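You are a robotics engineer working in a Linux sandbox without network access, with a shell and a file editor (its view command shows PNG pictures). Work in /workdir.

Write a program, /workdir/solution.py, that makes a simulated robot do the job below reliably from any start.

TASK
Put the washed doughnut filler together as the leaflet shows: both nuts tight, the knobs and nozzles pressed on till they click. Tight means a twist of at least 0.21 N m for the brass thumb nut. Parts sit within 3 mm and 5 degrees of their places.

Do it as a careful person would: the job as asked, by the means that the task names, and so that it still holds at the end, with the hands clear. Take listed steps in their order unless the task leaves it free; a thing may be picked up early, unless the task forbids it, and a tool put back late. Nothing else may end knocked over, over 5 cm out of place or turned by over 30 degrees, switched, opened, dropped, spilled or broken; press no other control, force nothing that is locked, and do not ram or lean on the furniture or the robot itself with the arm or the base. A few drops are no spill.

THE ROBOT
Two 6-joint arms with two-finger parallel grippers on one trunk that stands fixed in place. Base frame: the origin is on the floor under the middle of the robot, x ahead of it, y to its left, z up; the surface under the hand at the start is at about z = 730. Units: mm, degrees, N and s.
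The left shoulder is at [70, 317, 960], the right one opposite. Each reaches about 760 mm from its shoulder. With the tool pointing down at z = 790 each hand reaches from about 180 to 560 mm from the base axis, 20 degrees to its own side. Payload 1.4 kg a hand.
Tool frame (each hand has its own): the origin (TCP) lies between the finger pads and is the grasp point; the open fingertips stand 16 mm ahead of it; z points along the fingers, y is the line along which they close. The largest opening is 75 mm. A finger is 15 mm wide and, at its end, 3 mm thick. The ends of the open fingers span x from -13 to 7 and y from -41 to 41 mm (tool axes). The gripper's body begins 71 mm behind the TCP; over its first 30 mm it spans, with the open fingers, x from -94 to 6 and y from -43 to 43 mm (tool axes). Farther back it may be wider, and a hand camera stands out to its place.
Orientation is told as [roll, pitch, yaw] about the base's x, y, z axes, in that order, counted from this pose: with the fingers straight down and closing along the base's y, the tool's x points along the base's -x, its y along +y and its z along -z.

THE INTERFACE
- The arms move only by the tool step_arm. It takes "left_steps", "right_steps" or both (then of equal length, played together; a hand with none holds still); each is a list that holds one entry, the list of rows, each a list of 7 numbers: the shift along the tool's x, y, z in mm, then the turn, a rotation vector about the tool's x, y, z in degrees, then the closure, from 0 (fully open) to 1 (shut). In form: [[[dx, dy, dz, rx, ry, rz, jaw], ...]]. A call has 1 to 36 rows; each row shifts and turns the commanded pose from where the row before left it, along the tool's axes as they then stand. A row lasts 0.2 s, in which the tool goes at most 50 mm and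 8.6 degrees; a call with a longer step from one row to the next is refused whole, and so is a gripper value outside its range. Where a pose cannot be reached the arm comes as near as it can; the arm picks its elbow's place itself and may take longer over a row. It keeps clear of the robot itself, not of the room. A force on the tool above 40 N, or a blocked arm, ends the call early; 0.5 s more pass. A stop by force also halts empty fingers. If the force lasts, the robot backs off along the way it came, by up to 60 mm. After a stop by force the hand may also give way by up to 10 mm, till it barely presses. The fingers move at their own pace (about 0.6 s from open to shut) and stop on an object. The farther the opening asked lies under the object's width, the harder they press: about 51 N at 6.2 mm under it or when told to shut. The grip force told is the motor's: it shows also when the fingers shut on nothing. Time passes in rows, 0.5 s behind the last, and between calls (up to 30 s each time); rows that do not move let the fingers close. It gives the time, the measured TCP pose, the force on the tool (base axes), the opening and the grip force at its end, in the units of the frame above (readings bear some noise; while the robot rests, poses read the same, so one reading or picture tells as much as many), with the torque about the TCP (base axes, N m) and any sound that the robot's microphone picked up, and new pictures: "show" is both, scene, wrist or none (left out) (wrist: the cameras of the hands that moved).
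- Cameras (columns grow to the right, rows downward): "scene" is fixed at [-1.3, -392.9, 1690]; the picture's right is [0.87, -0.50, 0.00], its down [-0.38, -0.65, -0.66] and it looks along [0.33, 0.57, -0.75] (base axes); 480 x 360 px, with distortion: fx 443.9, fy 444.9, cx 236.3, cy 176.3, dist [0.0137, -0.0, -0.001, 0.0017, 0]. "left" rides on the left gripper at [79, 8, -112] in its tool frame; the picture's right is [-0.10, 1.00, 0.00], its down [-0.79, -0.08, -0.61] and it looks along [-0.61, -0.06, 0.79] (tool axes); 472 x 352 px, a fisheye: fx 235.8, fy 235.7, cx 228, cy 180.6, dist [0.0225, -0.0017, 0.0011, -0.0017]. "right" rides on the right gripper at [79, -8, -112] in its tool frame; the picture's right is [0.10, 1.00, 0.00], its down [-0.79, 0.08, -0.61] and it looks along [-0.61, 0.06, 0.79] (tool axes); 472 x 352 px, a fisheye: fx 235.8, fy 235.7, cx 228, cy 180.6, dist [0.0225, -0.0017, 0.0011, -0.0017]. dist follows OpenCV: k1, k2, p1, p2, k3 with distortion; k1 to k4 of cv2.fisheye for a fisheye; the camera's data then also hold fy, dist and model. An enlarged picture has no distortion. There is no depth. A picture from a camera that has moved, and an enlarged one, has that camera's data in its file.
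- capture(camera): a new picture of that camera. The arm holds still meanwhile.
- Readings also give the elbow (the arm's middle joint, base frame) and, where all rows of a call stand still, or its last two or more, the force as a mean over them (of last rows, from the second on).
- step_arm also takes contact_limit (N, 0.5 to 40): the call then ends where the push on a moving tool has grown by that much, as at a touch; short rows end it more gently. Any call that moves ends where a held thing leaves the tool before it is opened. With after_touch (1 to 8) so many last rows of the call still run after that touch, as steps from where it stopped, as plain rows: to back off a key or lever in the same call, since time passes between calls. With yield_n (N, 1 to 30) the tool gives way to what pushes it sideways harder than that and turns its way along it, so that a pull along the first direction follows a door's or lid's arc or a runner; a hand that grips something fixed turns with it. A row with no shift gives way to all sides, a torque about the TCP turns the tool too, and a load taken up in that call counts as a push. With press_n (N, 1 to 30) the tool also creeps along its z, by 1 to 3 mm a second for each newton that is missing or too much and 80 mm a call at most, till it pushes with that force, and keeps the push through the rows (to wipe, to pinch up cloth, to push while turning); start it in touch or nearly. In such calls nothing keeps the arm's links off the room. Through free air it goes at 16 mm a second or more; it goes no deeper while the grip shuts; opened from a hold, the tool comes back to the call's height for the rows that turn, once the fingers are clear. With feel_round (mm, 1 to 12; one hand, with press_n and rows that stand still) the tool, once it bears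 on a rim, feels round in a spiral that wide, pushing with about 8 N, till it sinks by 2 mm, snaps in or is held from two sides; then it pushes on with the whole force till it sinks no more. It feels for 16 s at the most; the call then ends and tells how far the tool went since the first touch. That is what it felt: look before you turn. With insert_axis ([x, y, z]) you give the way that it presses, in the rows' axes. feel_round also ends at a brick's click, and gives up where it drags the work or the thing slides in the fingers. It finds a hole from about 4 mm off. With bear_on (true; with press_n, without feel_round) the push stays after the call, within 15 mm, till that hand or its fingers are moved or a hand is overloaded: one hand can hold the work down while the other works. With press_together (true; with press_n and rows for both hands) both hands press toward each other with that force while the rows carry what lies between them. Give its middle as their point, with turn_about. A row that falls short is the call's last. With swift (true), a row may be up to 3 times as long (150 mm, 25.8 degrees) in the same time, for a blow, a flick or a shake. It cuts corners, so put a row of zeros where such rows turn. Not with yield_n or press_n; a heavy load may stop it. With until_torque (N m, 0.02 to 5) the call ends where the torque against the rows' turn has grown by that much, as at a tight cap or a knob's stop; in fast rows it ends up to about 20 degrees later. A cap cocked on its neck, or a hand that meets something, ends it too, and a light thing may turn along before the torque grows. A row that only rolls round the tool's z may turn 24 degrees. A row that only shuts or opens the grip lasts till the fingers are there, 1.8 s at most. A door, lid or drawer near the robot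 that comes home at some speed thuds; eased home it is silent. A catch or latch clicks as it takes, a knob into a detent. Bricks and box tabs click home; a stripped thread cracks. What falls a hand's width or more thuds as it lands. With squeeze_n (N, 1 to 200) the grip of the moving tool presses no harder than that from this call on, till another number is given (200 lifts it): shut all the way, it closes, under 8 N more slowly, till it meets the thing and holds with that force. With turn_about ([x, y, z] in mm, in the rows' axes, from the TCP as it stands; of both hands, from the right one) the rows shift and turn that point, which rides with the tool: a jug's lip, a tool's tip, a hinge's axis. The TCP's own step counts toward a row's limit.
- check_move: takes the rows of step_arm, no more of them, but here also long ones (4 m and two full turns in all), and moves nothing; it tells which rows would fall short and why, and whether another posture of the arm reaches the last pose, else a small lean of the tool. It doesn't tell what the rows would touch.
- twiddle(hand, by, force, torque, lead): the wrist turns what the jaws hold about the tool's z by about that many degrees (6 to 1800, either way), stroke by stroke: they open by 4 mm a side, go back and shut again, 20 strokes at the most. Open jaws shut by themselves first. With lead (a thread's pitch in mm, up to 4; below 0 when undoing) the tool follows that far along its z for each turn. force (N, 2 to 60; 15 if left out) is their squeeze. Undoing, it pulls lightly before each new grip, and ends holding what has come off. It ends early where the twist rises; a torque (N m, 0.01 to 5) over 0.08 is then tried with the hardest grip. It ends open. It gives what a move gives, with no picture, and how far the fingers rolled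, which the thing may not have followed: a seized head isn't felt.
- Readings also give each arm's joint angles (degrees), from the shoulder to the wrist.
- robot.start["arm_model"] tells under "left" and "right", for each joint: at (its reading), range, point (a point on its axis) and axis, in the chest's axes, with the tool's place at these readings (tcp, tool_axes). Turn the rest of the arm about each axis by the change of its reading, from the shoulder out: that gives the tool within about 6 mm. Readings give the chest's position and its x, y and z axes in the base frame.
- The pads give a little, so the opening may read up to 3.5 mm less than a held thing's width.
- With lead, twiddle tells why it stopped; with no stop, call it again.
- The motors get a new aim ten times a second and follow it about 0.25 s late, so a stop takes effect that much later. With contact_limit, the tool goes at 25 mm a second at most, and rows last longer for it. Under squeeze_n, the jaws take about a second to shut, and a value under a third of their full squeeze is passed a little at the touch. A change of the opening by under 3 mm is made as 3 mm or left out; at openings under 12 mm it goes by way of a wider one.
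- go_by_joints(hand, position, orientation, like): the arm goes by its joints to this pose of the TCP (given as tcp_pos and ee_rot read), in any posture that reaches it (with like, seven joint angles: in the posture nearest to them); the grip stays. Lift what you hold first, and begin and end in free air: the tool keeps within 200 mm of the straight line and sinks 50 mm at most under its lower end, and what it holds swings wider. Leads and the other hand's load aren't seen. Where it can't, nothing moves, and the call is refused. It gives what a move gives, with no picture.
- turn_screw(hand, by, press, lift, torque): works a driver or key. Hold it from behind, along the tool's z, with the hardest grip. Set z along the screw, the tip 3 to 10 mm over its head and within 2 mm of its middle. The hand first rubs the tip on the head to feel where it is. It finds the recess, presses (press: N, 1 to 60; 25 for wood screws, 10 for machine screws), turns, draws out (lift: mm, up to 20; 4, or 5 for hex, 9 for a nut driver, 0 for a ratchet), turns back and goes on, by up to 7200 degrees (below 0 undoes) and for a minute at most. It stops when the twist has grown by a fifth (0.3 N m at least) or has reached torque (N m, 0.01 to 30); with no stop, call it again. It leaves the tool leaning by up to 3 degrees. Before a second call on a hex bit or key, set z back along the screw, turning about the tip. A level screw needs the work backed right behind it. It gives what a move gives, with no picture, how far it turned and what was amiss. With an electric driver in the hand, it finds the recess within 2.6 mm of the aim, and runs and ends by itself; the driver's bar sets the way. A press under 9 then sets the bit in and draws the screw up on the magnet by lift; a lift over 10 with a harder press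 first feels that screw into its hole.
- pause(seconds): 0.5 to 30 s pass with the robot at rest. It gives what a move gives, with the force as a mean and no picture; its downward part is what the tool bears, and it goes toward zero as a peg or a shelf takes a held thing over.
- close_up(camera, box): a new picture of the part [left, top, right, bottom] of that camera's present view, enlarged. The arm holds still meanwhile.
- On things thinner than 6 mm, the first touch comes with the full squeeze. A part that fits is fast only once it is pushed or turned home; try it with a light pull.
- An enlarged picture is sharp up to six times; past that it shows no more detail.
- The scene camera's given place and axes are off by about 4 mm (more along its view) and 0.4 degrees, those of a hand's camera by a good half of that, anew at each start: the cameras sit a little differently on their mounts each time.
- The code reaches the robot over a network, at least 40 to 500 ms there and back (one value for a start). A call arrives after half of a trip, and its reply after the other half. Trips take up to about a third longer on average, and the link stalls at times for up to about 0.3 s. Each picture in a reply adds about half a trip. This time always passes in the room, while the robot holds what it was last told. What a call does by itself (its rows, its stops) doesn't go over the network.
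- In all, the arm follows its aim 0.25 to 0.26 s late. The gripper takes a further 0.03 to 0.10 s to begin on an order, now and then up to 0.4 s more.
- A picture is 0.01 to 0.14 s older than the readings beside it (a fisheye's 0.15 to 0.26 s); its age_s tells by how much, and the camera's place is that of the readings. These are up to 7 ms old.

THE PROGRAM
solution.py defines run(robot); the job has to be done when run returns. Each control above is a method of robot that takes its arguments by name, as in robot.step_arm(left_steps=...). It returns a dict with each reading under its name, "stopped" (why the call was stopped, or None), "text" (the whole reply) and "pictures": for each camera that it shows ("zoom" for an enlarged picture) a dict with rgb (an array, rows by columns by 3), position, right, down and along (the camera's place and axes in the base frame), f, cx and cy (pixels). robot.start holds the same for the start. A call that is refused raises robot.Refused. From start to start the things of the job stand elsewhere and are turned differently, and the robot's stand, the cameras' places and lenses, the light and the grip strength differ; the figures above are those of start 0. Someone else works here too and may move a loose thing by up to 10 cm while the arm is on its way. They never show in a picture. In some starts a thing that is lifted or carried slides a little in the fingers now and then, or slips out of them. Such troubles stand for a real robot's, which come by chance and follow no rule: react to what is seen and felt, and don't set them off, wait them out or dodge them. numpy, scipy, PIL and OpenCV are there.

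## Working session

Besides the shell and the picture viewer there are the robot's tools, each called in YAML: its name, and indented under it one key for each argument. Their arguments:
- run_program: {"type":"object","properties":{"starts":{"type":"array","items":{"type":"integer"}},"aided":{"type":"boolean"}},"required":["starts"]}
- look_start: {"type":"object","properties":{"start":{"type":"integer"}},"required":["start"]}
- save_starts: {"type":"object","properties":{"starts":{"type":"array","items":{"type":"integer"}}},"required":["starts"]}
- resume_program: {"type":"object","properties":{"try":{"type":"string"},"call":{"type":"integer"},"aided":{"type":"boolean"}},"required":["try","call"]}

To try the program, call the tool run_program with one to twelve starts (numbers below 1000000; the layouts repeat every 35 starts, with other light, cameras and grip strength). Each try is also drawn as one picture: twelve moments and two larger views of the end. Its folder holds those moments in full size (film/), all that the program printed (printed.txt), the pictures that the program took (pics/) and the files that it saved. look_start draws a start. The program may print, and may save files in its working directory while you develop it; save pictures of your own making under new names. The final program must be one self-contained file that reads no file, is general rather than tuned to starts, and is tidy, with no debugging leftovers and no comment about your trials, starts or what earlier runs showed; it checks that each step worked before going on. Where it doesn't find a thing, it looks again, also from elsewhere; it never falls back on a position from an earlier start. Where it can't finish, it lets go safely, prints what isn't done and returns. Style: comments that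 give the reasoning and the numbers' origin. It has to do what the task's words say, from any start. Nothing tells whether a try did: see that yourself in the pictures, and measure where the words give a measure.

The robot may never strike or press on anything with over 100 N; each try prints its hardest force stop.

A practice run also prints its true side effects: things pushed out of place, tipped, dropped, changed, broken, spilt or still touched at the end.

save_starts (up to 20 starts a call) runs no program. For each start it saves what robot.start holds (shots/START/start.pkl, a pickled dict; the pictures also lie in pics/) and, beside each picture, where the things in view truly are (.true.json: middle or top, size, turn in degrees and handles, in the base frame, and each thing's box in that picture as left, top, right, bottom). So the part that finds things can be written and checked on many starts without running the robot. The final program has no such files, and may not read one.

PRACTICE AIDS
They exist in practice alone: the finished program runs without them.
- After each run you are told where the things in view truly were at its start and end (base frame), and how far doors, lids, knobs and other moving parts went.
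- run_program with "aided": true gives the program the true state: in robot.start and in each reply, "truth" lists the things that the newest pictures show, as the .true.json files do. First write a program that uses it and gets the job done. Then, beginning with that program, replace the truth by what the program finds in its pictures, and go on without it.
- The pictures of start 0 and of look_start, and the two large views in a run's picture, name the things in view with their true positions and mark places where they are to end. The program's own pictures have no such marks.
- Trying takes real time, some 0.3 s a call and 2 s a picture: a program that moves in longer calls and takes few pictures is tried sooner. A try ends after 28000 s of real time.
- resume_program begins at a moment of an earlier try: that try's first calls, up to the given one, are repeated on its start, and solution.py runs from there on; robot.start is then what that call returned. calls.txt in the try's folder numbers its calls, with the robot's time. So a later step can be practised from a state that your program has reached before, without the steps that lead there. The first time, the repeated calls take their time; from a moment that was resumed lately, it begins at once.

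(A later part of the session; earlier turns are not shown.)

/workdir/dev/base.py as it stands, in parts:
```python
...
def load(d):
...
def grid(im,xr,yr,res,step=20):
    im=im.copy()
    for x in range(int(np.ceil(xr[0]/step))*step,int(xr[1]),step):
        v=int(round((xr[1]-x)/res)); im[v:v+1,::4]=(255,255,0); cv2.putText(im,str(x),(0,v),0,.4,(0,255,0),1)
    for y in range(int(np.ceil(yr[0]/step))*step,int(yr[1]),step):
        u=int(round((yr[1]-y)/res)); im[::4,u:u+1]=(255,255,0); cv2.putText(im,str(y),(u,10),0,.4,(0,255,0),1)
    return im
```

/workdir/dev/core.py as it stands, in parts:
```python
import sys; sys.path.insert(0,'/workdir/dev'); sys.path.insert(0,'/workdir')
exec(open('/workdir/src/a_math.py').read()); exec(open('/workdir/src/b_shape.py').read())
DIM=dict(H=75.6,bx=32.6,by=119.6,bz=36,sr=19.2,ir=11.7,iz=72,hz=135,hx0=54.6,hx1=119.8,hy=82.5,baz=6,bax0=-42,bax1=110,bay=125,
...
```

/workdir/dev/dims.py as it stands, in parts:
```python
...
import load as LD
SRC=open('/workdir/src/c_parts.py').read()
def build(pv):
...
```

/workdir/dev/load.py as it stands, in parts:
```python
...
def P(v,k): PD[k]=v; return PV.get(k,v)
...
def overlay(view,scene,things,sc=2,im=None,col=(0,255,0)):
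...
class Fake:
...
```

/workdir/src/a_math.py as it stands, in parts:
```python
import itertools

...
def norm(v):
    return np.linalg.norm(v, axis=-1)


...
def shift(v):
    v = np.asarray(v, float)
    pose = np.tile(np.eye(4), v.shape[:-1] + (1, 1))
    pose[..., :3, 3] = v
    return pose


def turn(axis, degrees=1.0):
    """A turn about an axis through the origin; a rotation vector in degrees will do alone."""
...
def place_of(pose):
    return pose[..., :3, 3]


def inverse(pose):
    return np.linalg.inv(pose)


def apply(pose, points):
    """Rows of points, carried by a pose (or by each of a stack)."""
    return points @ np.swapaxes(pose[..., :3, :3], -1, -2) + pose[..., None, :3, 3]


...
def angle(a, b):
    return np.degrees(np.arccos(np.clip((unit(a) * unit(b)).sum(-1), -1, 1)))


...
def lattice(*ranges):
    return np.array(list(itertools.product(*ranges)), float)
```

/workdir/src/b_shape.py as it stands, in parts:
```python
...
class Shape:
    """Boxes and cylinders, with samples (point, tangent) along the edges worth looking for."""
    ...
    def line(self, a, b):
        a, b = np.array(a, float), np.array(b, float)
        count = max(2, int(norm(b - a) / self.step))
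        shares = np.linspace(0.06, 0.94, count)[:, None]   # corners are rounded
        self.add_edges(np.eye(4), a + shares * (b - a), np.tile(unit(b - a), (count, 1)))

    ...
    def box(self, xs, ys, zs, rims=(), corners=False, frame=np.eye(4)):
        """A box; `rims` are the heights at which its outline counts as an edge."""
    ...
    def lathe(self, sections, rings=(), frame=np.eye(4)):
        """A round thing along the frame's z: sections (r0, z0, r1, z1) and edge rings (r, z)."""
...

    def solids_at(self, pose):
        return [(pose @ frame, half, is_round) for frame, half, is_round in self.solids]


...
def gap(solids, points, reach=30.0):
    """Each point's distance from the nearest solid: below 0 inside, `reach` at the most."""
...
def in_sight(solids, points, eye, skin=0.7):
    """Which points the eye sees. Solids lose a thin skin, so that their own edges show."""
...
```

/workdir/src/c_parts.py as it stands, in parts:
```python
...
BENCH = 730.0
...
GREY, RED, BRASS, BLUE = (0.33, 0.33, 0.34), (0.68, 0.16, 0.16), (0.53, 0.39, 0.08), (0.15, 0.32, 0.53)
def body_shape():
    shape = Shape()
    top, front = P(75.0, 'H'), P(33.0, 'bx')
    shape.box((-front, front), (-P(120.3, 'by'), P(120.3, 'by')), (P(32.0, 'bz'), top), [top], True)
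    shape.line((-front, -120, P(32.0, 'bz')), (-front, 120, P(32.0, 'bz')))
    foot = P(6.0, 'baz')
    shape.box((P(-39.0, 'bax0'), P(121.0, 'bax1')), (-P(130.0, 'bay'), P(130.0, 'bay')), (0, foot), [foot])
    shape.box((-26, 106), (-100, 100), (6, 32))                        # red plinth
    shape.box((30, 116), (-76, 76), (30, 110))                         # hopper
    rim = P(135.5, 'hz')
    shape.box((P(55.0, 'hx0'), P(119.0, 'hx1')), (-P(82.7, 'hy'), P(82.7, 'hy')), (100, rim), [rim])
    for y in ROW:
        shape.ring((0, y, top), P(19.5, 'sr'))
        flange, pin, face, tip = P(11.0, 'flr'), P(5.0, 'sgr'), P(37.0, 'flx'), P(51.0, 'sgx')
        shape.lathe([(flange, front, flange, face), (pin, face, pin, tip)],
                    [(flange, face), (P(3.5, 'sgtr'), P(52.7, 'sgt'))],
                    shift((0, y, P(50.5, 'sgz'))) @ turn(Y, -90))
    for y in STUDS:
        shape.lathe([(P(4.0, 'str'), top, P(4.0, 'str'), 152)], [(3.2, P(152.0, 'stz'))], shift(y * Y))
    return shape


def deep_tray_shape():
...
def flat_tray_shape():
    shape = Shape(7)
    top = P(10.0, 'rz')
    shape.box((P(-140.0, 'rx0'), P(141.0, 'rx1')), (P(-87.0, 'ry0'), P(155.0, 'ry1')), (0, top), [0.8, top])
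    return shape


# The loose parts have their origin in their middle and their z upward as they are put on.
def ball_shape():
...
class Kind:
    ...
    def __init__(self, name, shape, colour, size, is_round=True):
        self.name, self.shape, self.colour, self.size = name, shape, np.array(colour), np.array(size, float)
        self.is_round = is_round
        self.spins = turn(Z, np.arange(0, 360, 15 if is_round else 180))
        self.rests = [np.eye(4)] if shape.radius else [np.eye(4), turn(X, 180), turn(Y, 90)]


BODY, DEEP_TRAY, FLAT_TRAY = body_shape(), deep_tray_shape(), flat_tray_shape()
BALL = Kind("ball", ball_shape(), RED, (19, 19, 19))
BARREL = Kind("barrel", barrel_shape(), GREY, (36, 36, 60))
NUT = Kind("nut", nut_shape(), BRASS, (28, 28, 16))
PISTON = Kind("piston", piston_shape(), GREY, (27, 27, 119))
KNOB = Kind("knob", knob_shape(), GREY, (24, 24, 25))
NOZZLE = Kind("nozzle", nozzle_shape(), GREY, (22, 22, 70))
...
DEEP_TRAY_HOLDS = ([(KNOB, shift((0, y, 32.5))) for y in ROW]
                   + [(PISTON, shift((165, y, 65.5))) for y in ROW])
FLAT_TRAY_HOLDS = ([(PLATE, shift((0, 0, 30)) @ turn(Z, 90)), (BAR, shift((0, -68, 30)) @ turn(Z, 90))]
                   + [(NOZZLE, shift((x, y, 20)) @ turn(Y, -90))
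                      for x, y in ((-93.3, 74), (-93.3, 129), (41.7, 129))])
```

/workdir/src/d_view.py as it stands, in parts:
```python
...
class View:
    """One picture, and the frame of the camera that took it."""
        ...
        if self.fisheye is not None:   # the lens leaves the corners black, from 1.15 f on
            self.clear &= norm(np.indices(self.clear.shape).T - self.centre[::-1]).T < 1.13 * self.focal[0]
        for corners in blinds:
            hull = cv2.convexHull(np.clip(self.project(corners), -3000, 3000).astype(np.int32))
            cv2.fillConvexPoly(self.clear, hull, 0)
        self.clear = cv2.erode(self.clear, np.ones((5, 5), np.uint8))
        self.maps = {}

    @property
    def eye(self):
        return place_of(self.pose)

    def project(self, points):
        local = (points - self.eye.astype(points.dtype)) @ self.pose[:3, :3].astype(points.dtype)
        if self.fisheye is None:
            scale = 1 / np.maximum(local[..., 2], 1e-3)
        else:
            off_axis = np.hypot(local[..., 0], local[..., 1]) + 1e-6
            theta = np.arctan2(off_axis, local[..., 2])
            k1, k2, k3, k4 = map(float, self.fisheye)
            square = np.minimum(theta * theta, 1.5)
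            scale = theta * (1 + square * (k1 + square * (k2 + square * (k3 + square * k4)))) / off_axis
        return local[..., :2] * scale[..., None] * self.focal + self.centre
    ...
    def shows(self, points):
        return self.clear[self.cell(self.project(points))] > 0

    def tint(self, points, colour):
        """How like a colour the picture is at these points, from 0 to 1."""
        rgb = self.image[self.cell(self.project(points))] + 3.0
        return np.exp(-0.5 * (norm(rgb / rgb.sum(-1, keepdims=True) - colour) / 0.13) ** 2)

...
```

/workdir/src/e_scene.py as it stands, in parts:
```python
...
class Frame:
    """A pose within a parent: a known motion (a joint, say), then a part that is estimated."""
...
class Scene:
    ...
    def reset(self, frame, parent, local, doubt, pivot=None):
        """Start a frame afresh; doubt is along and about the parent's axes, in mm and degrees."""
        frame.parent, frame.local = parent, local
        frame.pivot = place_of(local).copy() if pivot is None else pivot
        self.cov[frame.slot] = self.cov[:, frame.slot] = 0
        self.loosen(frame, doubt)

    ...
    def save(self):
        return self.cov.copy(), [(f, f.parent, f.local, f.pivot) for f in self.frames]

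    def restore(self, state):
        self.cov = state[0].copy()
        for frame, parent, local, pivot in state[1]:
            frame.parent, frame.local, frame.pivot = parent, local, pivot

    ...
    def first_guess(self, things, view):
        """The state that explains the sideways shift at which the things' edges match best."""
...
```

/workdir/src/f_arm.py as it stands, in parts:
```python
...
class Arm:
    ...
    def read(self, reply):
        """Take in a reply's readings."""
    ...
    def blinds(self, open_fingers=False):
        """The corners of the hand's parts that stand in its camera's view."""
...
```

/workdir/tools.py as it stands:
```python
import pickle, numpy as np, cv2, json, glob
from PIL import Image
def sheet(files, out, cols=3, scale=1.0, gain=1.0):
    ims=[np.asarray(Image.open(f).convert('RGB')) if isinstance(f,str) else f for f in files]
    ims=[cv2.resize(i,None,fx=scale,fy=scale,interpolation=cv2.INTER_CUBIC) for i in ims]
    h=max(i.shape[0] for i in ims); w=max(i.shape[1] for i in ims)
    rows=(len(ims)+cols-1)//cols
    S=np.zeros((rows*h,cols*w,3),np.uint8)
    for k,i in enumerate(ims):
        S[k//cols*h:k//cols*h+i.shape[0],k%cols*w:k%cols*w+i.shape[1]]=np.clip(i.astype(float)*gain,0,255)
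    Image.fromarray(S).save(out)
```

View /workdir/tmp/s.png

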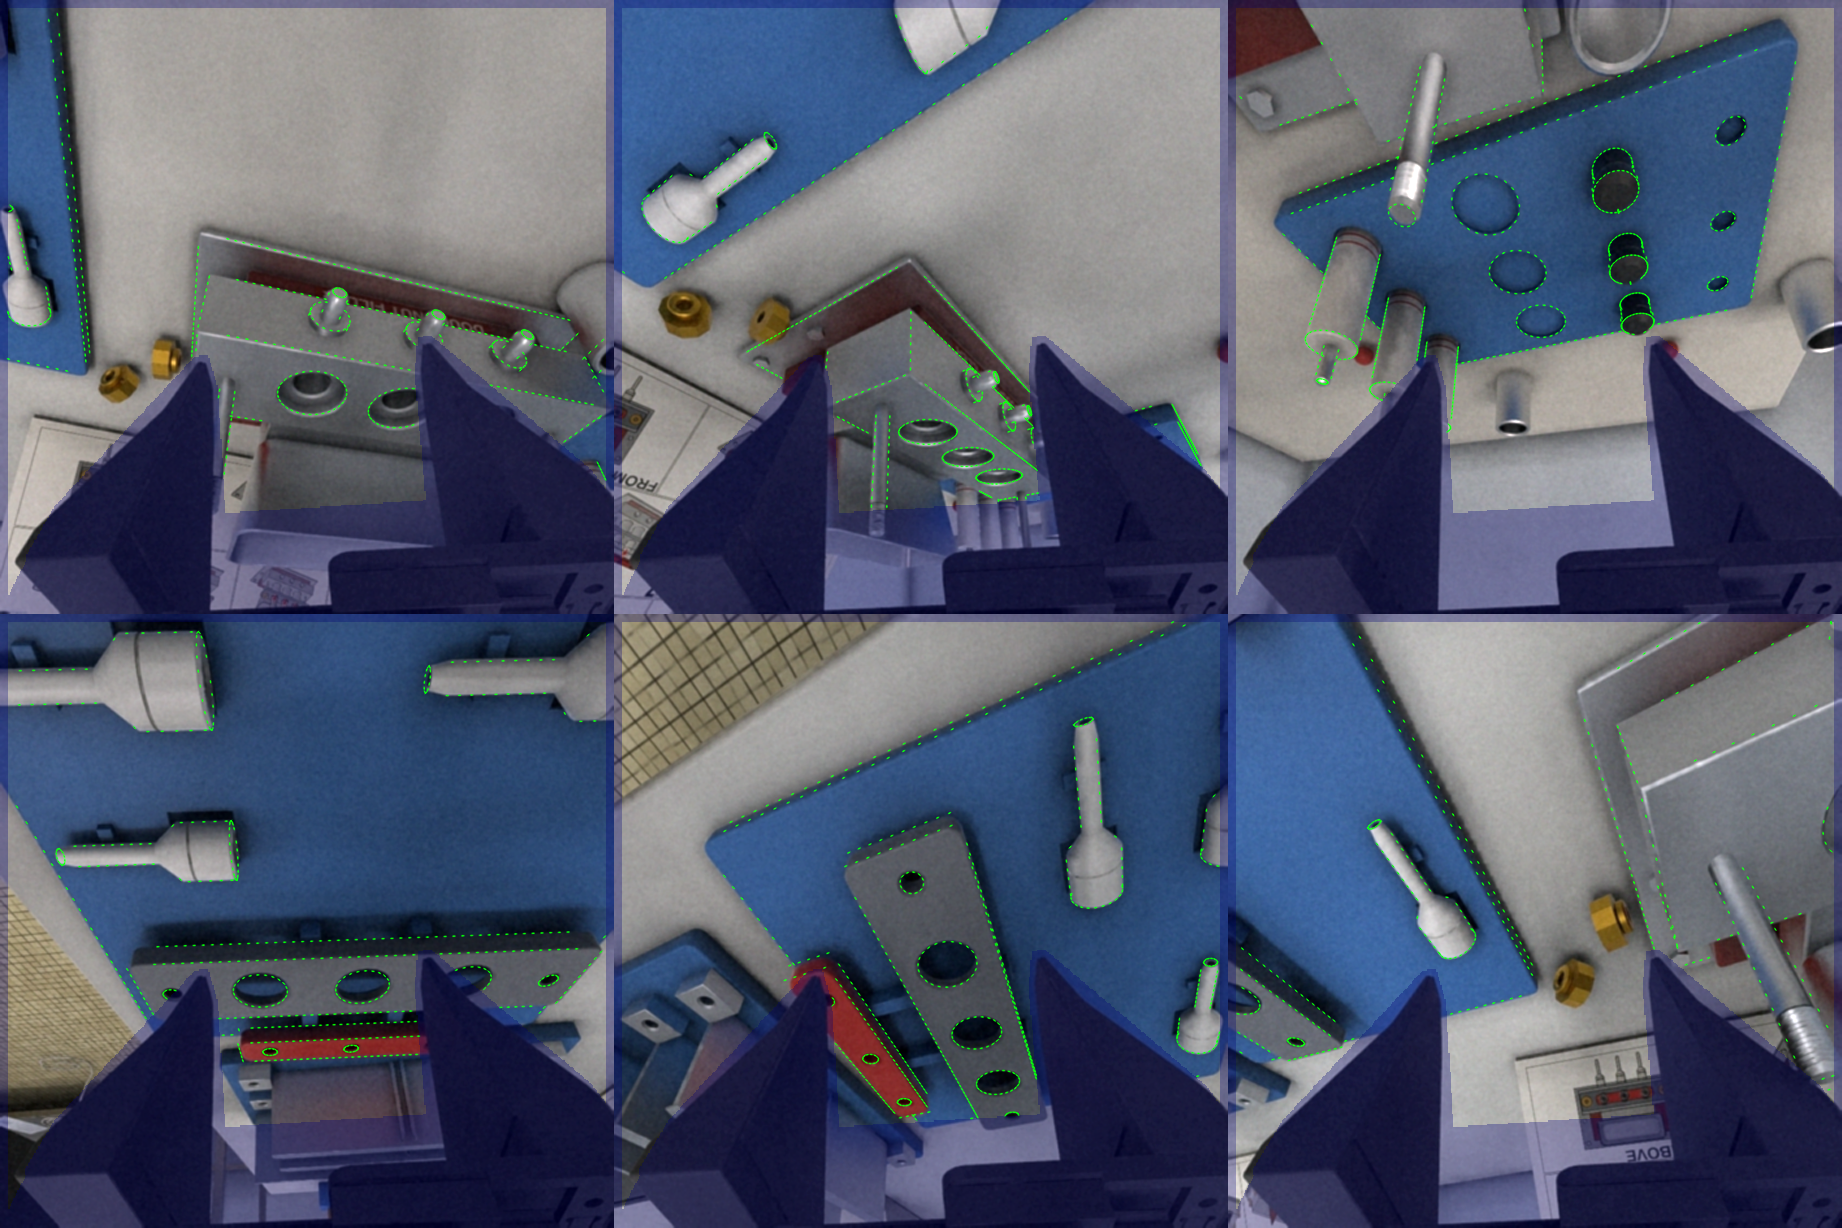

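```bash
cd /workdir; python - <<'E'
import re
p='src/c_parts.py'; s=open(p).read()
new=dict(bx=32.8,baz=6.3,bax0=-38.5,sr=19.2,sgz=50.6,sgt=52.6,sgtr=3.7,stz=152.0,rz=11.7,rx0=-140.0,rx1=140.5,ry0=-86.2,ry1=154.6,ptz=36.0,psr=3.7,kbz=-11.2)
for k,v in new.items(): s,n=re.subn(r"P\([-\d.]+, '%s'\)"%k,"P(%s, '%s')"%(v,k),s); assert n,k
s=s.replace("""        shape.lathe([(P(4.0, 'str'), top, P(4.0, 'str'), 152)], [(3.2, P(152.0, 'stz'))], shift(y * Y))""",
"""        shank, thread = P(3.3, 'str'), P(4.0, 'thr')
        shape.lathe([(shank, top, shank, 136), (thread, 136, thread, 151)], [(3.4, P(152.0, 'stz'))], shift(y * Y))""")
open(p,'w').write(s)
E
python tmp/t1.py "(1,2,7,8,11,12,16,4)" | grep -E "^ \[\(" | sed 's/array//g; s/np.float64//g'; cat > tmp/v.py <<'E'
import sys; sys.path.insert(0,'dev')
from load import *
from base import grid
out=pickle.load(open('tmp/t1.pkl','rb')); ims=[]
for s,(F,views) in out.items():
    xs=np.arange(900,100,-1.75); ys=np.arange(900,-400,-1.75)
    Pw=np.stack(np.meshgrid(xs,ys,[730.],indexing='ij'),-1)[:,:,0]; acc=[]
    for pose,pic in views:
        v=View(pic,Frame(None,pose),[]); u=v.project(Pw).astype(np.float32); im=cv2.remap(v.image,u,None,cv2.INTER_LINEAR).astype(np.float32)
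        m=v.shows(Pw)&~((u[...,1]>135)&(abs(u[...,0]-228)<165)); d=norm(Pw[...,:2]-v.eye[:2]); acc.append((np.where(m,d,1e4),im))
    k=np.argmin([a[0] for a in acc],0); im=np.take_along_axis(np.array([a[1] for a in acc]),k[None,...,None],0)[0].astype(np.uint8)
    ims.append(grid(im,(100,900),(-400,900),1.75,100))
sheet(ims,'tmp/s.png',cols=2,gain=1.2)
E
python tmp/v.py
```

```text
 [(([433., 280.]), (1.1)), (([320., 529.]), (1.4)), (([400., -13.]), (-1.3))] 9.2
 [(([409., 266.]), (-1.3)), (([321., 519.]), (-2.6)), (([373., -66.]), (-12.4))] 9.1
 [(([425., 207.]), (-1.6)), (([397., 476.]), (-15.8)), (([ 409., -101.]), (-2.4))] 8.6
 [(([355., 223.]), (-0.2)), (([286., 479.]), (-0.1)), (([ 320., -105.]), (-1.6))] 9.1
 [(([426., 236.]), (0.6)), (([361., 492.]), (-2.3)), (([378., -83.]), (5.1))] 9.3
 [(([416., 276.]), (-0.2)), (([299., 549.]), (3.0)), (([474., -59.]), (7.0))] 9.6
 [(([424., 281.]), (0.5)), (([351., 536.]), (0.5)), (([434., -40.]), (-10.4))] 9.4
 [(([394., 216.]), (-0.8)), (([337., 489.]), (-2.5)), (([ 387., -117.]), (7.9))] 8.9
```

View /workdir/tmp/s.png

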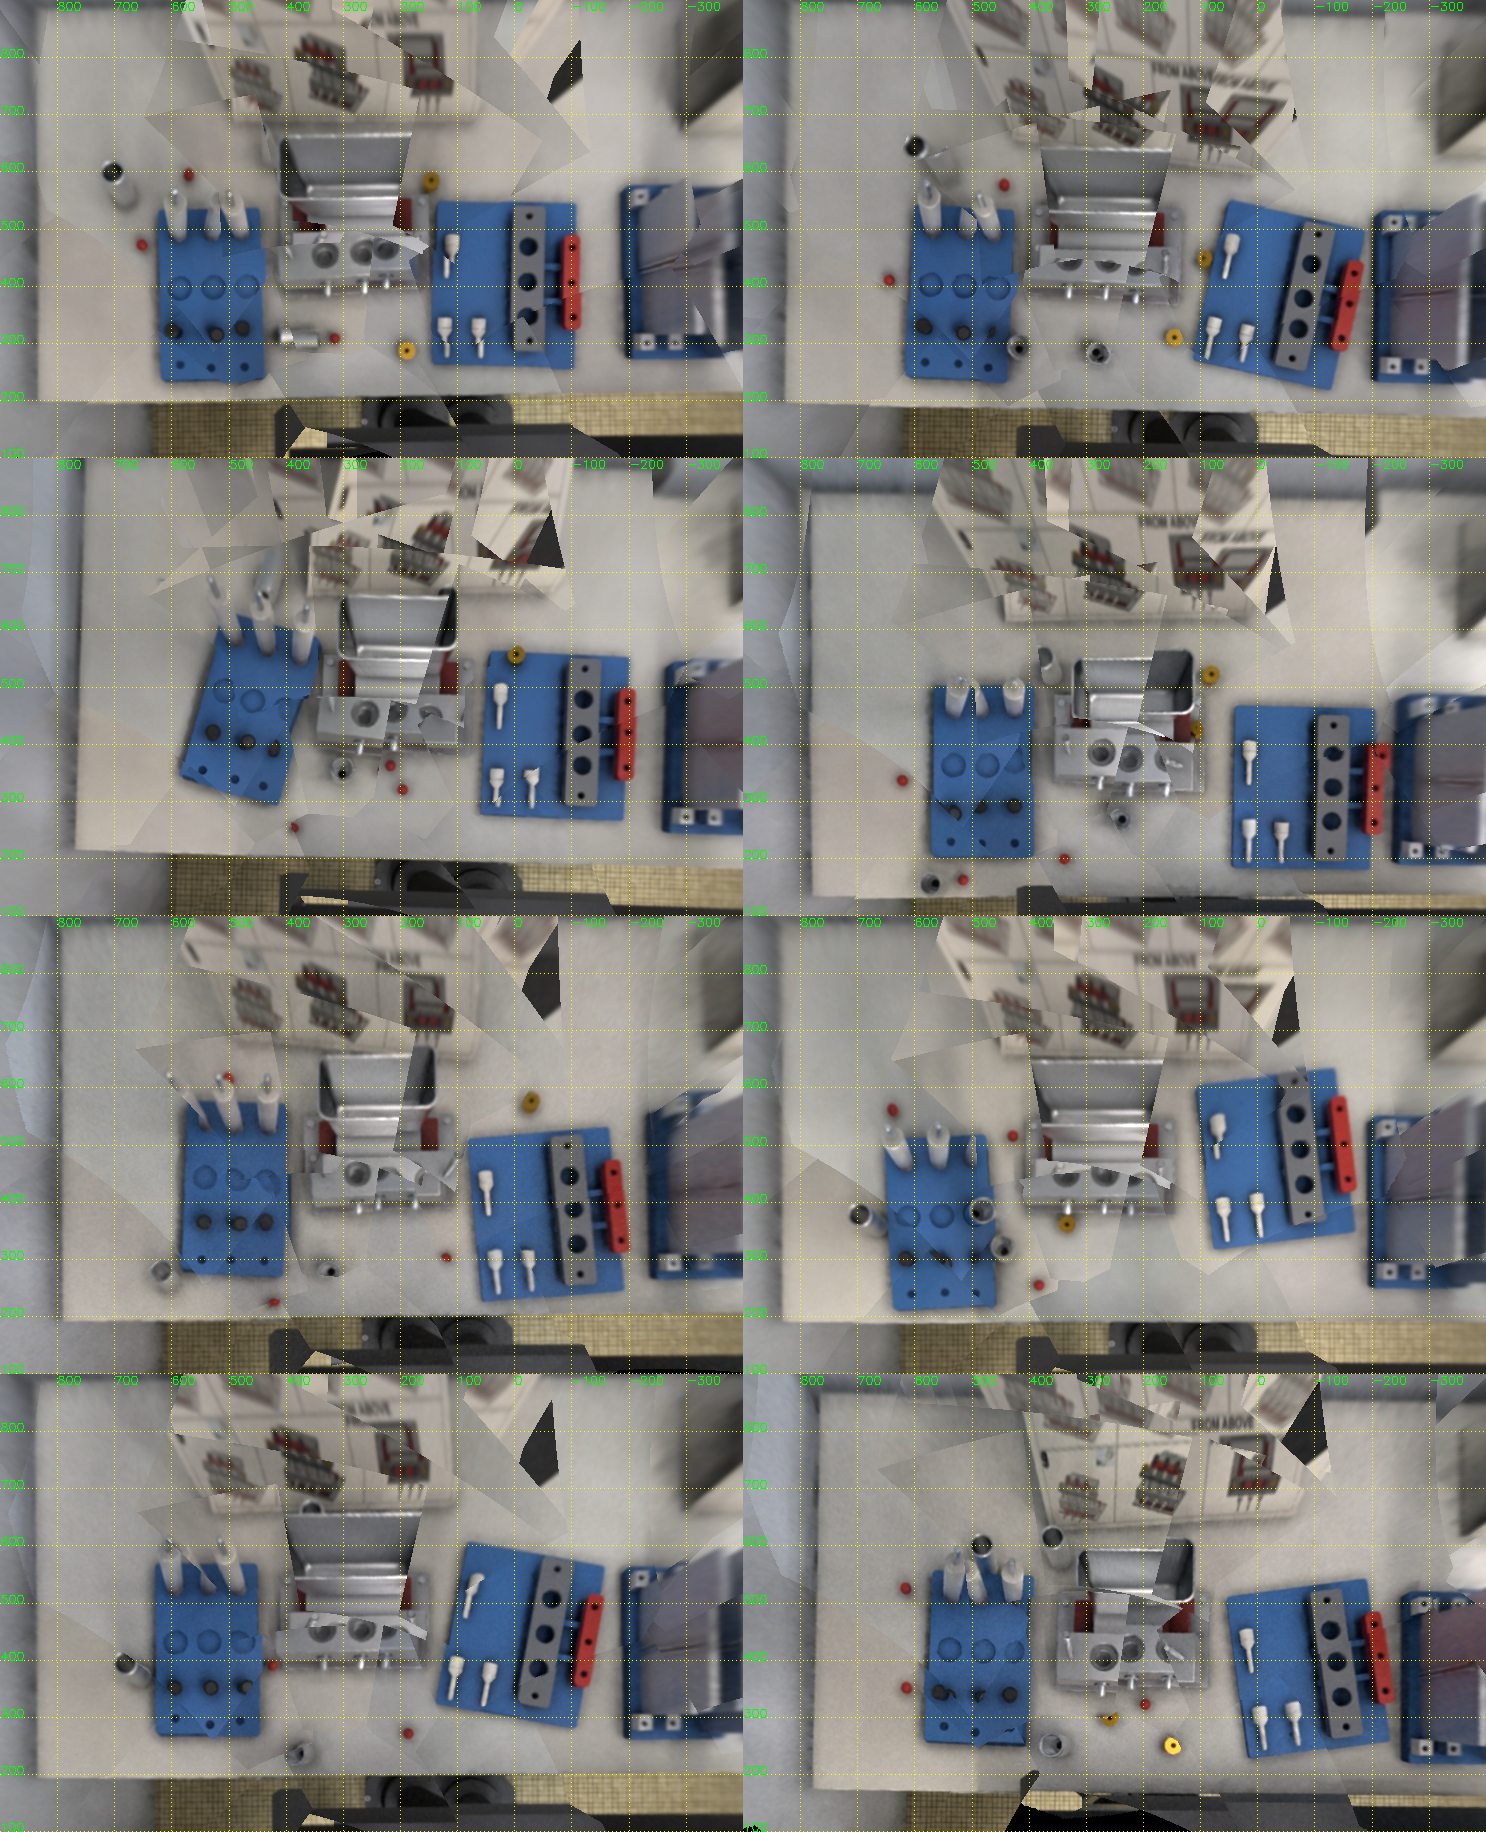

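```bash
cd /workdir; cat > tmp/v.py <<'E'
import sys; sys.path.insert(0,'dev')
from load import *
from base import grid
from scipy.optimize import minimize
out=pickle.load(open('tmp/t1.pkl','rb')); ims=[]
for s in (4,2,7,8):
    F,views=out[s]; B=F[0]
    V=[View(views[i][1],Frame(None,views[i][0]),[]) for i in (5,6,7,13,12,0)]
    def plane(p): return B@shift((p[0],0,0))@turn(Z,p[1])@turn(Y,p[2])
    def rect(v,p,ys,zs):
        G=np.stack(np.meshgrid([0.],ys,zs,indexing='ij'),-1)[0].transpose(1,0,2); W=apply(plane(p),G); u=v.project(W).astype(np.float32)
        return cv2.remap(v.image,u,None,cv2.INTER_LINEAR), v.shows(W)&~((u[...,1]>150)&(abs(u[...,0]-228)<160)&(abs(u[...,0]-228)>55))&(u[...,1]<255)
    def cost(p):
        R=[rect(v,p,np.arange(170,-170,-2.),np.arange(250,20,-2.)) for v in V[:3]]; c=0
        for i,j in ((0,1),(1,2),(0,2)):
            m=R[i][1]&R[j][1]; a,b=[(lambda g:g-cv2.GaussianBlur(g,(0,0),5))(cv2.GaussianBlur(R[k][0][...,1].astype(np.float32),(0,0),1))[m] for k in (i,j)]
            c-=np.corrcoef(a,b)[0,1]
        return c
    best=min(((cost(p),tuple(p)) for p in lattice(np.arange(200,290,12),np.arange(-9,10,3),(15,22,30,38))))
    r=minimize(cost,best[1],method='Nelder-Mead',options=dict(maxfev=150)); print(s,r.x,r.fun)
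    im,m=rect(V[1],r.x,np.arange(280,-280,-.8),np.arange(460,-30,-.8)); ims.append(grid(im,(-30,460),(-280,280),.8,50))
sheet(ims,'tmp/s.png',cols=2,gain=1.3)
E
python tmp/v.py
```

```text
4 [235.09   4.41  30.51] -2.8473894776603004
2 [226.02  -4.19  27.96] -2.4446245893211205
7 [231.2    2.81  28.87] -2.6762171797821974
8 [256.27   3.06  30.63] -2.7339928563175824
```

View /workdir/tmp/s.png

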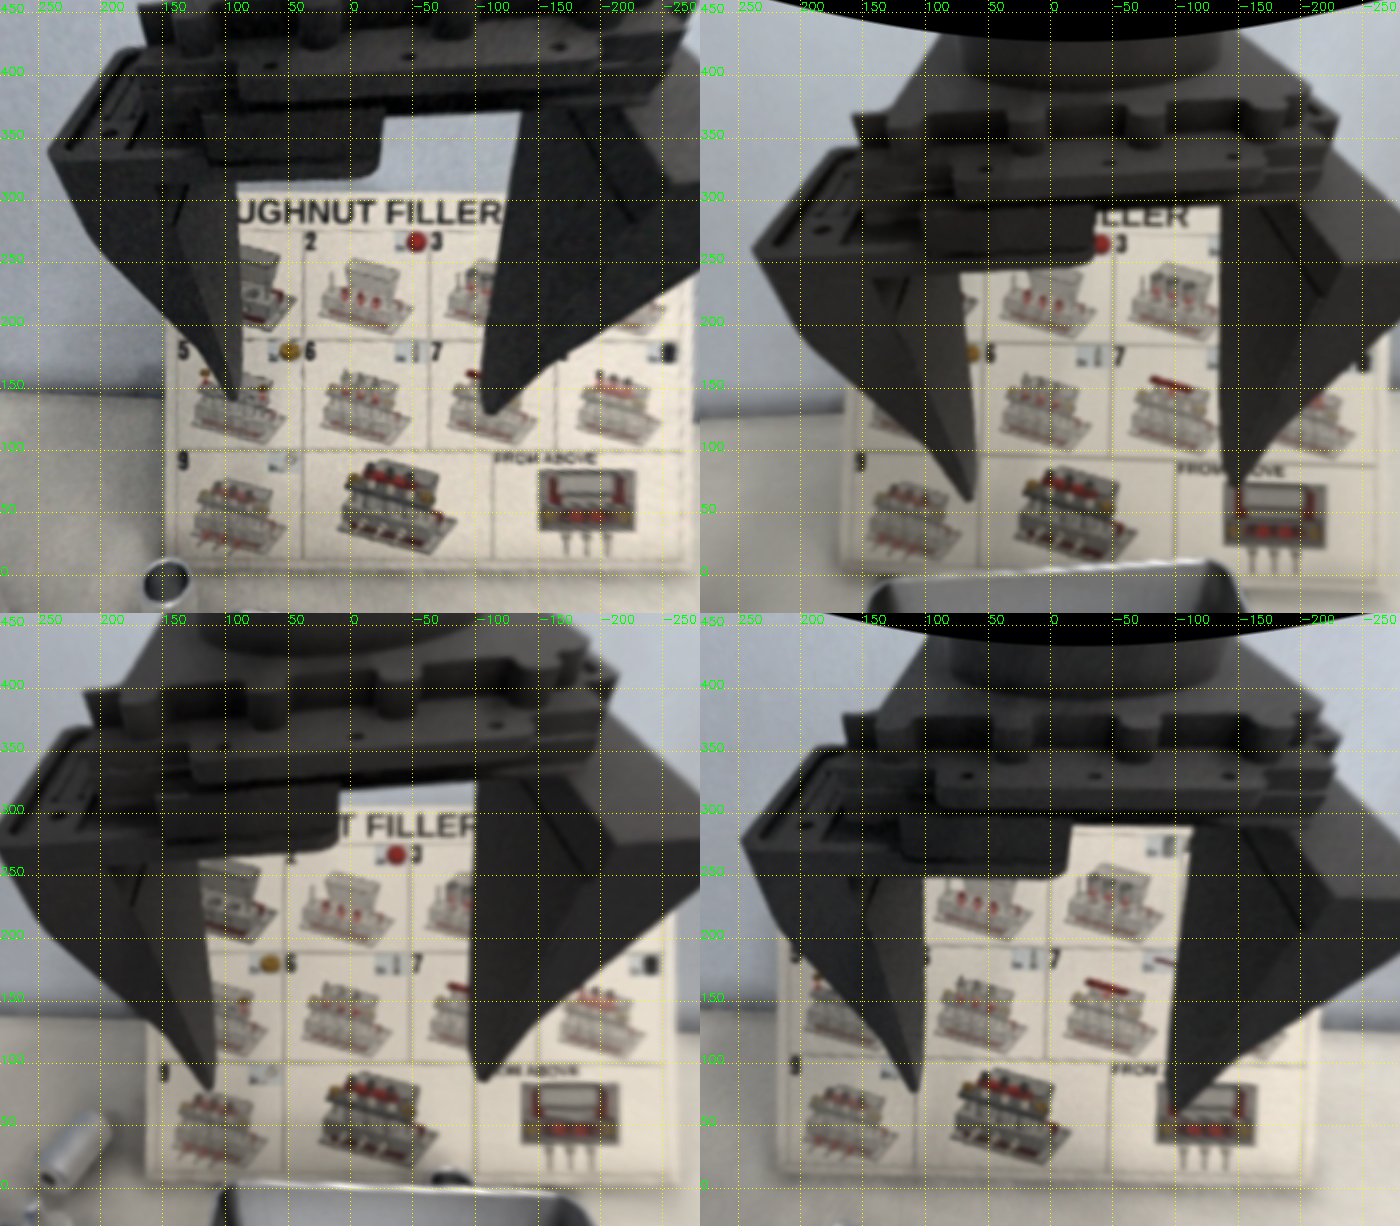

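```bash
cd /workdir; python - <<'E'
p='src/c_parts.py'; s=open(p).read()
s=s.replace('''# The loose parts have''','''def leaflet_shape():
    """The leaflet on its stand, leaning back by 30 degrees: its outline and printed grid."""
    shape, lean = Shape(12), turn(Y, 30)
    shape.box((0, 20), (-214, 214), (0, 306), frame=lean)
    lines = [((-213, z), (213, z)) for z in (3, 100, 188, 276, 305)]
    lines += [((y, low), (y, 276)) for y, low in ((213, 3), (101.5, 12), (0, 100), (-101.5, 100), (-213, 3))]
    for ends in lines:
        shape.line(*apply(lean, np.array([(0, y, z) for y, z in ends])))
    return shape


def room_shape():
    """What stands round the body, which is bolted to the bench: bench, walls, the other kit."""
    shape = Shape()
    shape.box((-225, 500), (-1100, 560), (-40, 0))
    shape.box((-800, 500), (550, 600), (-40, 800))
    shape.box((480, 530), (-1100, 560), (-40, 800))
    shape.box((-180, 400), (-1000, -465), (0, 25))
    shape.box((-150, 400), (-1000, -480), (0, 90))
    return shape


# The loose parts have''')
s=s.replace("BODY, DEEP_TRAY, FLAT_TRAY = body_shape(), deep_tray_shape(), flat_tray_shape()","BODY, LEAFLET, ROOM = body_shape(), leaflet_shape(), room_shape()\nDEEP_TRAY, FLAT_TRAY = deep_tray_shape(), flat_tray_shape()")
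s=s.replace('''        self.rests = [np.eye(4)] if shape.radius else [np.eye(4), turn(X, 180), turn(Y, 90)]
''','''        self.rests = [np.eye(4)] if shape.radius else [np.eye(4), turn(X, 180), turn(Y, 90)]

    def height(self, pose):
        """How far the part's middle is above its lowest point."""
        up = np.abs(pose[2, :3])
        if self.shape.radius:
            return self.shape.radius
        return (np.hypot(*up[:2]) * self.size[0] + up[2] * self.size[2] if self.is_round else up @ self.size) / 2
''')
open(p,'w').write(s)
p='src/d_view.py'; s=open(p).read()
s=s.replace('''    @property
    def eye(self):''','''    def kept(self):
        """The view for later use, when its camera has moved on."""
        view = copy.copy(self)
        view.camera = Frame(None, self.pose)
        return view

    @property
    def eye(self):''')
open(p,'w').write(s)
p='src/a_math.py'; s=open(p).read()
s=s.replace("import itertools","import copy\nimport itertools")
open(p,'w').write(s)
E
cat > src/g_search.py <<'E'
# ---------------------------------------------------------------------------------------------
# Finding things: outlines are tried all over the bench, and the best few are fitted.
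# ---------------------------------------------------------------------------------------------
def visible_outline(group, eye, most):
    """Up to `most` edge samples that a group of (shape, pose) shows to the eye."""
    points, tangents = (np.concatenate(a) for a in zip(*[shape.outline(pose, eye) for shape, pose in group]))
    seen = np.flatnonzero(in_sight([s for shape, pose in group for s in shape.solids_at(pose)], points, eye))
    seen = seen[np.linspace(0, len(seen) - 1, min(most, len(seen))).astype(int)]
    return points[seen], tangents[seen]


def peaks(scores, places, count, apart):
    """The indices of the best scores whose places are at least `apart` from each other."""
    scores, found = scores.copy(), []
    while len(found) < count and len(scores) and scores.max() > 0:
        found.append(np.argmax(scores))
        scores[norm(places - places[found[-1]]) < apart] = 0
    return found


def find_fixture(scene, view, frames, xs, ys):
    """Look for the body, a tray (with what it holds) or the leaflet, within these ranges."""
    places = lattice(np.arange(*xs, 6), np.arange(*ys, 6), [BENCH])
    places = places[view.shows(places)]
    if not len(places):
        return False
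    middle, yaws, votes = places.mean(0), np.arange(-24, 25, 4), []
    for yaw in yaws:
        frames[0].local = shift(middle) @ turn(Z, yaw)
        outline = visible_outline([(f.shape, f.pose) for f in frames], view.eye, 160)
        votes.append(view.votes(*outline, places - middle, 3)[0] / 160)
    votes, before, results = np.array(votes), scene.save(), []
    for i in peaks(votes.max(0) - 0.2, places, 3, 12):
        pose = shift(places[i]) @ turn(Z, yaws[votes[:, i].argmax()])
        scene.reset(frames[0], None, pose, (30, 30, 0.2, 0.05, 0.05, 6))
        tally = scene.fit(scene.things + frames, [view], 8, 4)
        matched, expected = sum(tally[f] for f in frames)
        # A true match finds about half of its edges, a false one under a third.
        if matched > 0.37 * expected and expected > 0.3 * sum(len(f.shape.edges) for f in frames):
            results.append((matched, scene.save()))
        scene.restore(before)
        view.pose = view.camera.pose
    if results:
        scene.restore(max(results, key=lambda result: result[0])[1])
        scene.things += frames
    return bool(results)


def floor_at(solids, places):
    """The height of what a part would rest on at these places: the highest level top."""
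    floor = np.full(len(places), BENCH)
    for frame, half, is_round in solids:
        if not is_round and frame[2, 2] > 0.99 and half[2] < 100:
            over = (np.abs((places - place_of(frame)) @ frame[:3, :2]) < half[:2]).all(1)
            floor[over] = np.maximum(floor[over], frame[2, 3] + half[2])
    return floor


def guesses(kind, views, solids, places):
    """For each place on the bench, the resting pose that the views support best, and its score."""
    attitudes = []
    for rest in kind.rests:
        upright = kind.is_round and abs(rest[2, 2]) > 0.5
        attitudes += [turn(Z, yaw) @ rest for yaw in ([0] if upright else np.arange(0, 180, 15))]
    floor = floor_at(solids, places)
    middles = np.column_stack([places[:, :2], floor + kind.size.min() / 2 + 0.2 * np.ptp(kind.size)])
    free = gap(solids, middles, 10) > 0.25 * kind.size.min()
    seen = np.array([free & view.shows(middles) & (norm(middles - view.eye) < 620) for view in views])
    for row, view in zip(seen, views):
        row[row] = in_sight(solids, middles[row], view.eye)
    tints = np.array([view.tint(middles, kind.colour) for view in views])
    wanted = (tints * seen).sum(0) > (0.15 if (kind.colour == GREY).all() else 0.35) * seen.sum(0)
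    scores, poses = np.zeros(len(places)), shift(places)
    tiles = (places[:, :2] // 80) @ [1000, 1]
    for tile in np.unique(tiles[wanted]):
        cells = np.flatnonzero(wanted & (tiles == tile))
        middle = middles[cells].mean(0)
        merit = [row[cells].mean() / norm(view.eye - middle) ** 2 for row, view in zip(seen, views)]
        chosen = [i for i in np.argsort(merit)[-4:] if merit[i]]
        for attitude in attitudes:
            spots = np.column_stack([places[cells, :2], floor[cells] + kind.height(attitude)])
            total = np.zeros((2, len(cells)))
            for i in chosen:
                outline = visible_outline([(kind.shape, shift(middle) @ attitude)], views[i].eye, 40)
                total += views[i].votes(*outline, spots - middle, 2) * seen[i, cells]
            score = total[0] / (total[1] + 20)
            better = score > scores[cells]
            scores[cells[better]], poses[cells[better]] = score[better], shift(spots[better]) @ attitude
    return scores, poses


def likeness(part, views, solids, tally):
    """How well a fitted part is borne out, from 0 to 1: by its edges, and by its colour."""
    points = apply(part.pose, part.kind.shape.skin)
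    tints = [view.tint(points[view.shows(points) & in_sight(solids, points, view.eye)], part.kind.colour)
             for view in views]
    tints = np.concatenate(tints + [[0.0]])
    return tally[0] / (tally[1] + 10) * min(1, 0.2 + 1.5 * tints.mean())


def settle(scene, part, pose, views):
    """Fit a part from a guess at how it lies. Gives its likeness."""
    solids = scene.solids([part])
    views = [view for view in views if view.shows(place_of(pose))]
    views = sorted(views, key=lambda view: norm(view.eye - place_of(pose))
                   + 300 * (not in_sight(solids, place_of(pose)[None], view.eye)[0]))[:5]
    scene.reset(part, None, pose, (4, 4, 3, 8, 8, 8))
    return likeness(part, views, solids, scene.fit([part], views, 7, 4)[part])


def find_part(scene, part, views, places, tries):
    """The places where such a part may lie, as (likeness, pose), the likeliest first."""
    scores, poses = guesses(part.kind, views, scene.solids([part]), places)
    found = []
    for i in peaks(scores - 0.1, places, tries, 0.6 * part.kind.size.min()):
        for pose in [poses[i]] if part.kind is BALL else [poses[i], poses[i] @ turn(X, 180)]:
            found.append((settle(scene, part, pose, views), part.pose, scores[i]))
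    return sorted(found, key=lambda item: -item[0])


E
python - <<'E'
p='/workdir/src/b_shape.py'; s=open(p).read()
s=s.replace('''    def solids_at(self, pose):''','''    @property
    def skin(self):
        """Points well inside the shape, at which a picture should have its colour."""
        spots = np.vstack([0.55 * np.eye(3), -0.55 * np.eye(3)])
        return np.concatenate([apply(frame, spots * half) for frame, half, _ in self.solids])

    def solids_at(self, pose):''')
open(p,'w').write(s)
E
cat > tmp/t3.py <<'E'
import sys,json; sys.path.insert(0,'dev')
from load import *
ims=[]
for run in sys.argv[2:]:
    s=int(run.split('start')[1]); L=loadlog('runs/'+run); sc=Scene(); arm=Arm(Fake(L[0][2]),sc,'left'); t0=time.process_time()
    fx=[]
    for shape,holds,xs,ys in ((BODY,[],(280,540),(120,380)),(DEEP_TRAY,DEEP_TRAY_HOLDS,(180,480),(400,640)),(FLAT_TRAY,FLAT_TRAY_HOLDS,(240,560),(-200,80)),(LEAFLET,[],(540,800),(80,420))):
        f=sc.add(None,np.eye(4),[0]*6,shape); fx.append(([f]+[sc.add(f,l,(.7,.7,.3,.5,.5,.5),k.shape) for k,l in holds],xs,ys))
    missing=list(fx); views=[]; when=[]
    for i,(n,k,r) in enumerate(L):
        if n!='step_arm' or 'left' not in r['pictures'] or r['left_tcp_pos'][2]<900 or len(views)>=14: continue
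        arm.read(r); pic=r['pictures']['left']
        if not views:
            v=View(pic,arm.camera,arm.blinds(True)); sc.fit(arm.fingers,[v],8,10,sc.first_guess(arm.fingers,v))
        v=View(pic,arm.camera,arm.blinds()); th=[t for t in sc.things if t.shape is not LEAFLET]
        if th: sc.fit(th,[v],6,4,sc.first_guess(th,v))
        for f in list(missing):
            if (f is not fx[3] or len(missing)==1) and find_fixture(sc,v,*f): missing.remove(f); when.append(len(views))
        v.pose=v.camera.pose; views.append(v.kept())
    B=fx[0][0][0]; room=Frame(B,np.eye(4),None,ROOM); sc.things.append(room)
    print(run,when,place_of(inverse(B.pose)@fx[3][0][0].pose).round(),round(time.process_time()-t0,1))
    places=apply(B.pose,lattice(np.arange(-225,290,4),np.arange(-330,500,4),[0])); parts=[]
    tr=json.load(open(f'shots/{s}/pics/000_scene.true.json'))['things']
    for kind,n in ((BALL,3),(NUT,2),(BARREL,3)):
        t0=time.process_time(); part=sc.add(None,np.eye(4),[0]*6,kind.shape); part.kind=kind
        F=find_part(sc,part,views[1:],places,n+4); keep=[]
        for x in F:
            if all(norm(place_of(x[1])-place_of(y[1]))>15 for y in keep): keep.append(x)
        print('  ',kind.name,round(time.process_time()-t0,1),' '.join('%.2f/%.2f(%d,%d,%d;%d)'%(x[0],x[2],*(place_of(x[1])-[0,0,730]),angle(x[1][:3,2],Z)) for x in keep[:n+2]))
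        for x in keep[:n]: parts.append(Frame(None,x[1],None,kind.shape)); sc.things.append(parts[-1])
    sol=sc.solids(parts)
    for p in parts[3:]:
        c=place_of(p.pose); v=min([v for v in views if v.shows(c)],key=lambda v:norm(v.eye-c)+300*(not in_sight(sol,c[None],v.eye)[0])); u=(v.project(c)*4).astype(int)
        im=np.pad(overlay(v,sc,[p],4),((120,120),(120,120),(0,0))); ims.append(im[u[1]:u[1]+240,u[0]:u[0]+240])
sheet(ims,sys.argv[1],cols=5,gain=1.2)
E
(python tmp/t3.py tmp/s.png 009_start{1,2,4,7} 006_start{3,5} > tmp/o1.txt 2>&1 &  python tmp/t3.py tmp/s2.png 009_start{8,11,12,16} 006_start{10,13} > tmp/o2.txt 2>&1; wait); cat tmp/o1.txt tmp/o2.txt
```

```text
009_start1 [0, 0, 1, 4] [237. 107.  -0.] 8.1
   ball 0.5 0.52/0.50(467,645,7;0) 0.47/0.52(585,565,8;0) 0.36/0.43(312,324,9;0) 0.08/0.13(498,368,41;0)
   nut 1.3 0.62/0.56(284,188,9;0) 0.56/0.47(572,146,5;4)
   barrel 7.2 0.34/0.33(615,419,27;4) 0.33/0.34(223,-38,18;86) 0.33/0.33(310,380,17;89) 0.33/0.34(549,672,28;7) 0.30/0.33(223,-14,18;86)
009_start2 [0, 0, 1, 1] [213. -48.   0.] 6.7
   ball 0.6 0.64/0.53(570,441,8;0) 0.58/0.50(407,642,10;0) 0.48/0.41(546,348,10;0) 0.11/0.11(495,359,41;0) 0.08/0.14(494,170,40;0)
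   nut 1.4 0.61/0.51(443,92,6;2) 0.53/0.61(308,147,6;3) 0.14/0.19(432,84,13;94)
   barrel 7.0 0.42/0.38(290,416,29;1) 0.36/0.41(274,276,29;0) 0.33/0.34(293,93,24;93) 0.31/0.37(591,539,27;175) 0.27/0.38(274,9,28;91)
009_start4 [0, 0, 1, 1] [238. -68.  -0.] 6.3
   ball 0.5 0.53/0.53(318,199,10;0) 0.37/0.44(338,613,9;0) 0.33/0.36(512,617,10;0) 0.11/0.13(471,316,41;0)
   nut 1.1 0.64/0.53(248,156,10;2) 0.59/0.54(294,260,10;3)
   barrel 7.6 0.36/0.40(247,344,30;4) 0.35/0.38(571,349,27;5) 0.30/0.34(199,-7,16;96) 0.30/0.33(204,-37,17;95) 0.24/0.33(211,-84,18;94)
009_start7 [0, 0, 0, 1] [243. -53.   0.] 6.4
   ball 0.4 0.62/0.53(360,216,9;0) 0.62/0.58(319,196,9;0) 0.55/0.53(252,384,9;0)
   nut 1.3 0.65/0.51(540,0,19;3) 0.19/0.13(577,234,13;89) 0.19/0.16(558,-9,14;90)
   barrel 7.9 0.52/0.45(348,286,30;0) 0.33/0.34(440,340,16;95) 0.24/0.34(304,47,26;91) 0.20/0.32(239,-95,17;89) 0.19/0.32(296,-81,52;84)
006_start3 [0, 0, 11, 11] [204. -57.   0.] 6.5
   ball 0.5 0.59/0.54(290,344,11;0) 0.54/0.42(665,588,9;0) 0.54/0.50(385,654,10;0) 0.11/0.13(561,182,40;0)
   nut 1.2 0.43/0.30(538,125,13;89) 0.29/0.36(580,88,12;87)
   barrel 7.0 0.48/0.45(415,382,31;0) 0.35/0.42(283,599,29;2) 0.33/0.39(543,679,27;4) 0.22/0.28(325,74,27;86) 0.22/0.29(618,523,40;91)
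006_start5 [0, 1, 1, 3] [217. -96.   0.] 6.3
   ball 0.5 0.61/0.54(255,669,10;0) 0.58/0.55(294,321,9;0) 0.46/0.48(238,506,10;0) 0.21/0.23(494,191,41;0)
   nut 1.0 0.65/0.39(536,137,7;4) 0.59/0.58(248,265,8;1)
   barrel 7.6 0.28/0.37(527,666,26;2) 0.27/0.39(414,667,27;2) 0.22/0.32(417,427,15;88) 0.21/0.32(477,362,49;88) 0.19/0.34(283,47,27;86)
009_start8 [0, 0, 1, 1] [ 260. -105.    0.] 6.8
   ball 0.5 0.63/0.56(329,620,9;0) 0.59/0.52(159,514,9;0) 0.51/0.53(199,338,9;0) 0.13/0.16(447,133,41;0)
   nut 1.3 0.60/0.54(515,91,8;2) 0.41/0.40(424,112,13;1) 0.11/0.18(522,77,13;78)
   barrel 7.4 0.42/0.43(153,560,27;2) 0.37/0.42(519,364,31;2) 0.30/0.38(266,242,29;1) 0.28/0.31(157,-16,18;96) 0.23/0.29(166,539,16;97)
009_start11 [0, 0, 1, 5] [243.  40.   0.] 7.5
   ball 0.4 0.50/0.57(305,121,8;0) 0.48/0.53(226,424,9;0) 0.39/0.45(608,502,10;0)
   nut 1.1 0.58/0.51(571,-18,6;3) 0.53/0.41(606,180,8;3)
   barrel 7.6 0.32/0.41(259,603,29;2) 0.31/0.33(209,-34,16;97) 0.29/0.32(207,-7,14;93) 0.27/0.33(212,-62,15;97) 0.26/0.30(214,-87,14;98)
009_start12 [0, 0, 1, 1] [252. -47.   0.] 6.5
   ball 0.5 0.57/0.57(254,385,9;0) 0.56/0.54(510,430,8;0) 0.55/0.49(553,639,9;0) 0.10/0.14(498,371,40;0)
   nut 1.3 0.56/0.55(353,335,7;2) 0.54/0.41(606,220,7;3)
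   barrel 8.1 0.52/0.54(376,499,47;1) 0.41/0.41(312,444,30;0) 0.33/0.33(346,71,25;92) 0.27/0.39(352,666,28;3) 0.23/0.30(303,-53,17;86)
009_start16 [0, 0, 0, 1] [240.  29.   0.] 6.6
   ball 0.5 0.59/0.57(271,187,9;0) 0.57/0.43(386,426,9;0) 0.49/0.36(576,506,9;0) 0.09/0.11(502,376,40;0)
   nut 0.7 0.36/0.20(624,253,14;90) 0.16/0.11(606,254,13;91)
   barrel 7.7 0.34/0.34(237,367,31;1) 0.31/0.41(369,653,29;0) 0.29/0.32(535,553,38;88) 0.27/0.35(348,-13,53;97) 0.18/0.31(226,513,14;82)
006_start10 [0, 4, 4, 8] [253. -11.   0.] 6.3
   ball 0.5 0.58/0.56(355,684,9;0) 0.58/0.56(255,257,10;0) 0.42/0.52(556,523,8;0) 0.10/0.10(420,389,15;0) 0.04/0.11(458,176,41;0)
   nut 1.2 0.70/0.57(308,28,19;1) 0.70/0.45(511,124,6;2)
   barrel 7.0 0.47/0.44(481,444,27;0) 0.44/0.43(265,168,30;2) 0.33/0.27(232,-12,53;90) 0.25/0.30(161,109,17;97) 0.22/0.31(221,116,29;87)
006_start13 [0, 0, 8, 9] [198. -51.   0.] 6.6
   ball 0.5 0.58/0.60(249,358,10;0) 0.42/0.31(568,511,8;0) 0.42/0.42(593,409,11;0)
   nut 1.4 0.63/0.52(273,166,7;3) 0.59/0.55(350,237,8;1) 0.21/0.18(283,154,13;91)
   barrel 7.4 0.42/0.47(263,420,28;4) 0.30/0.32(432,434,19;92) 0.27/0.31(406,7,51;90) 0.26/0.30(229,555,20;89) 0.25/0.28(229,524,18;89)
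```

```bash
cd /workdir; python -c "
from tools import sheet
sheet(['tmp/s.png','tmp/s2.png'],'tmp/s.png',cols=2,scale=.8)"
```

```text
(no output)
```

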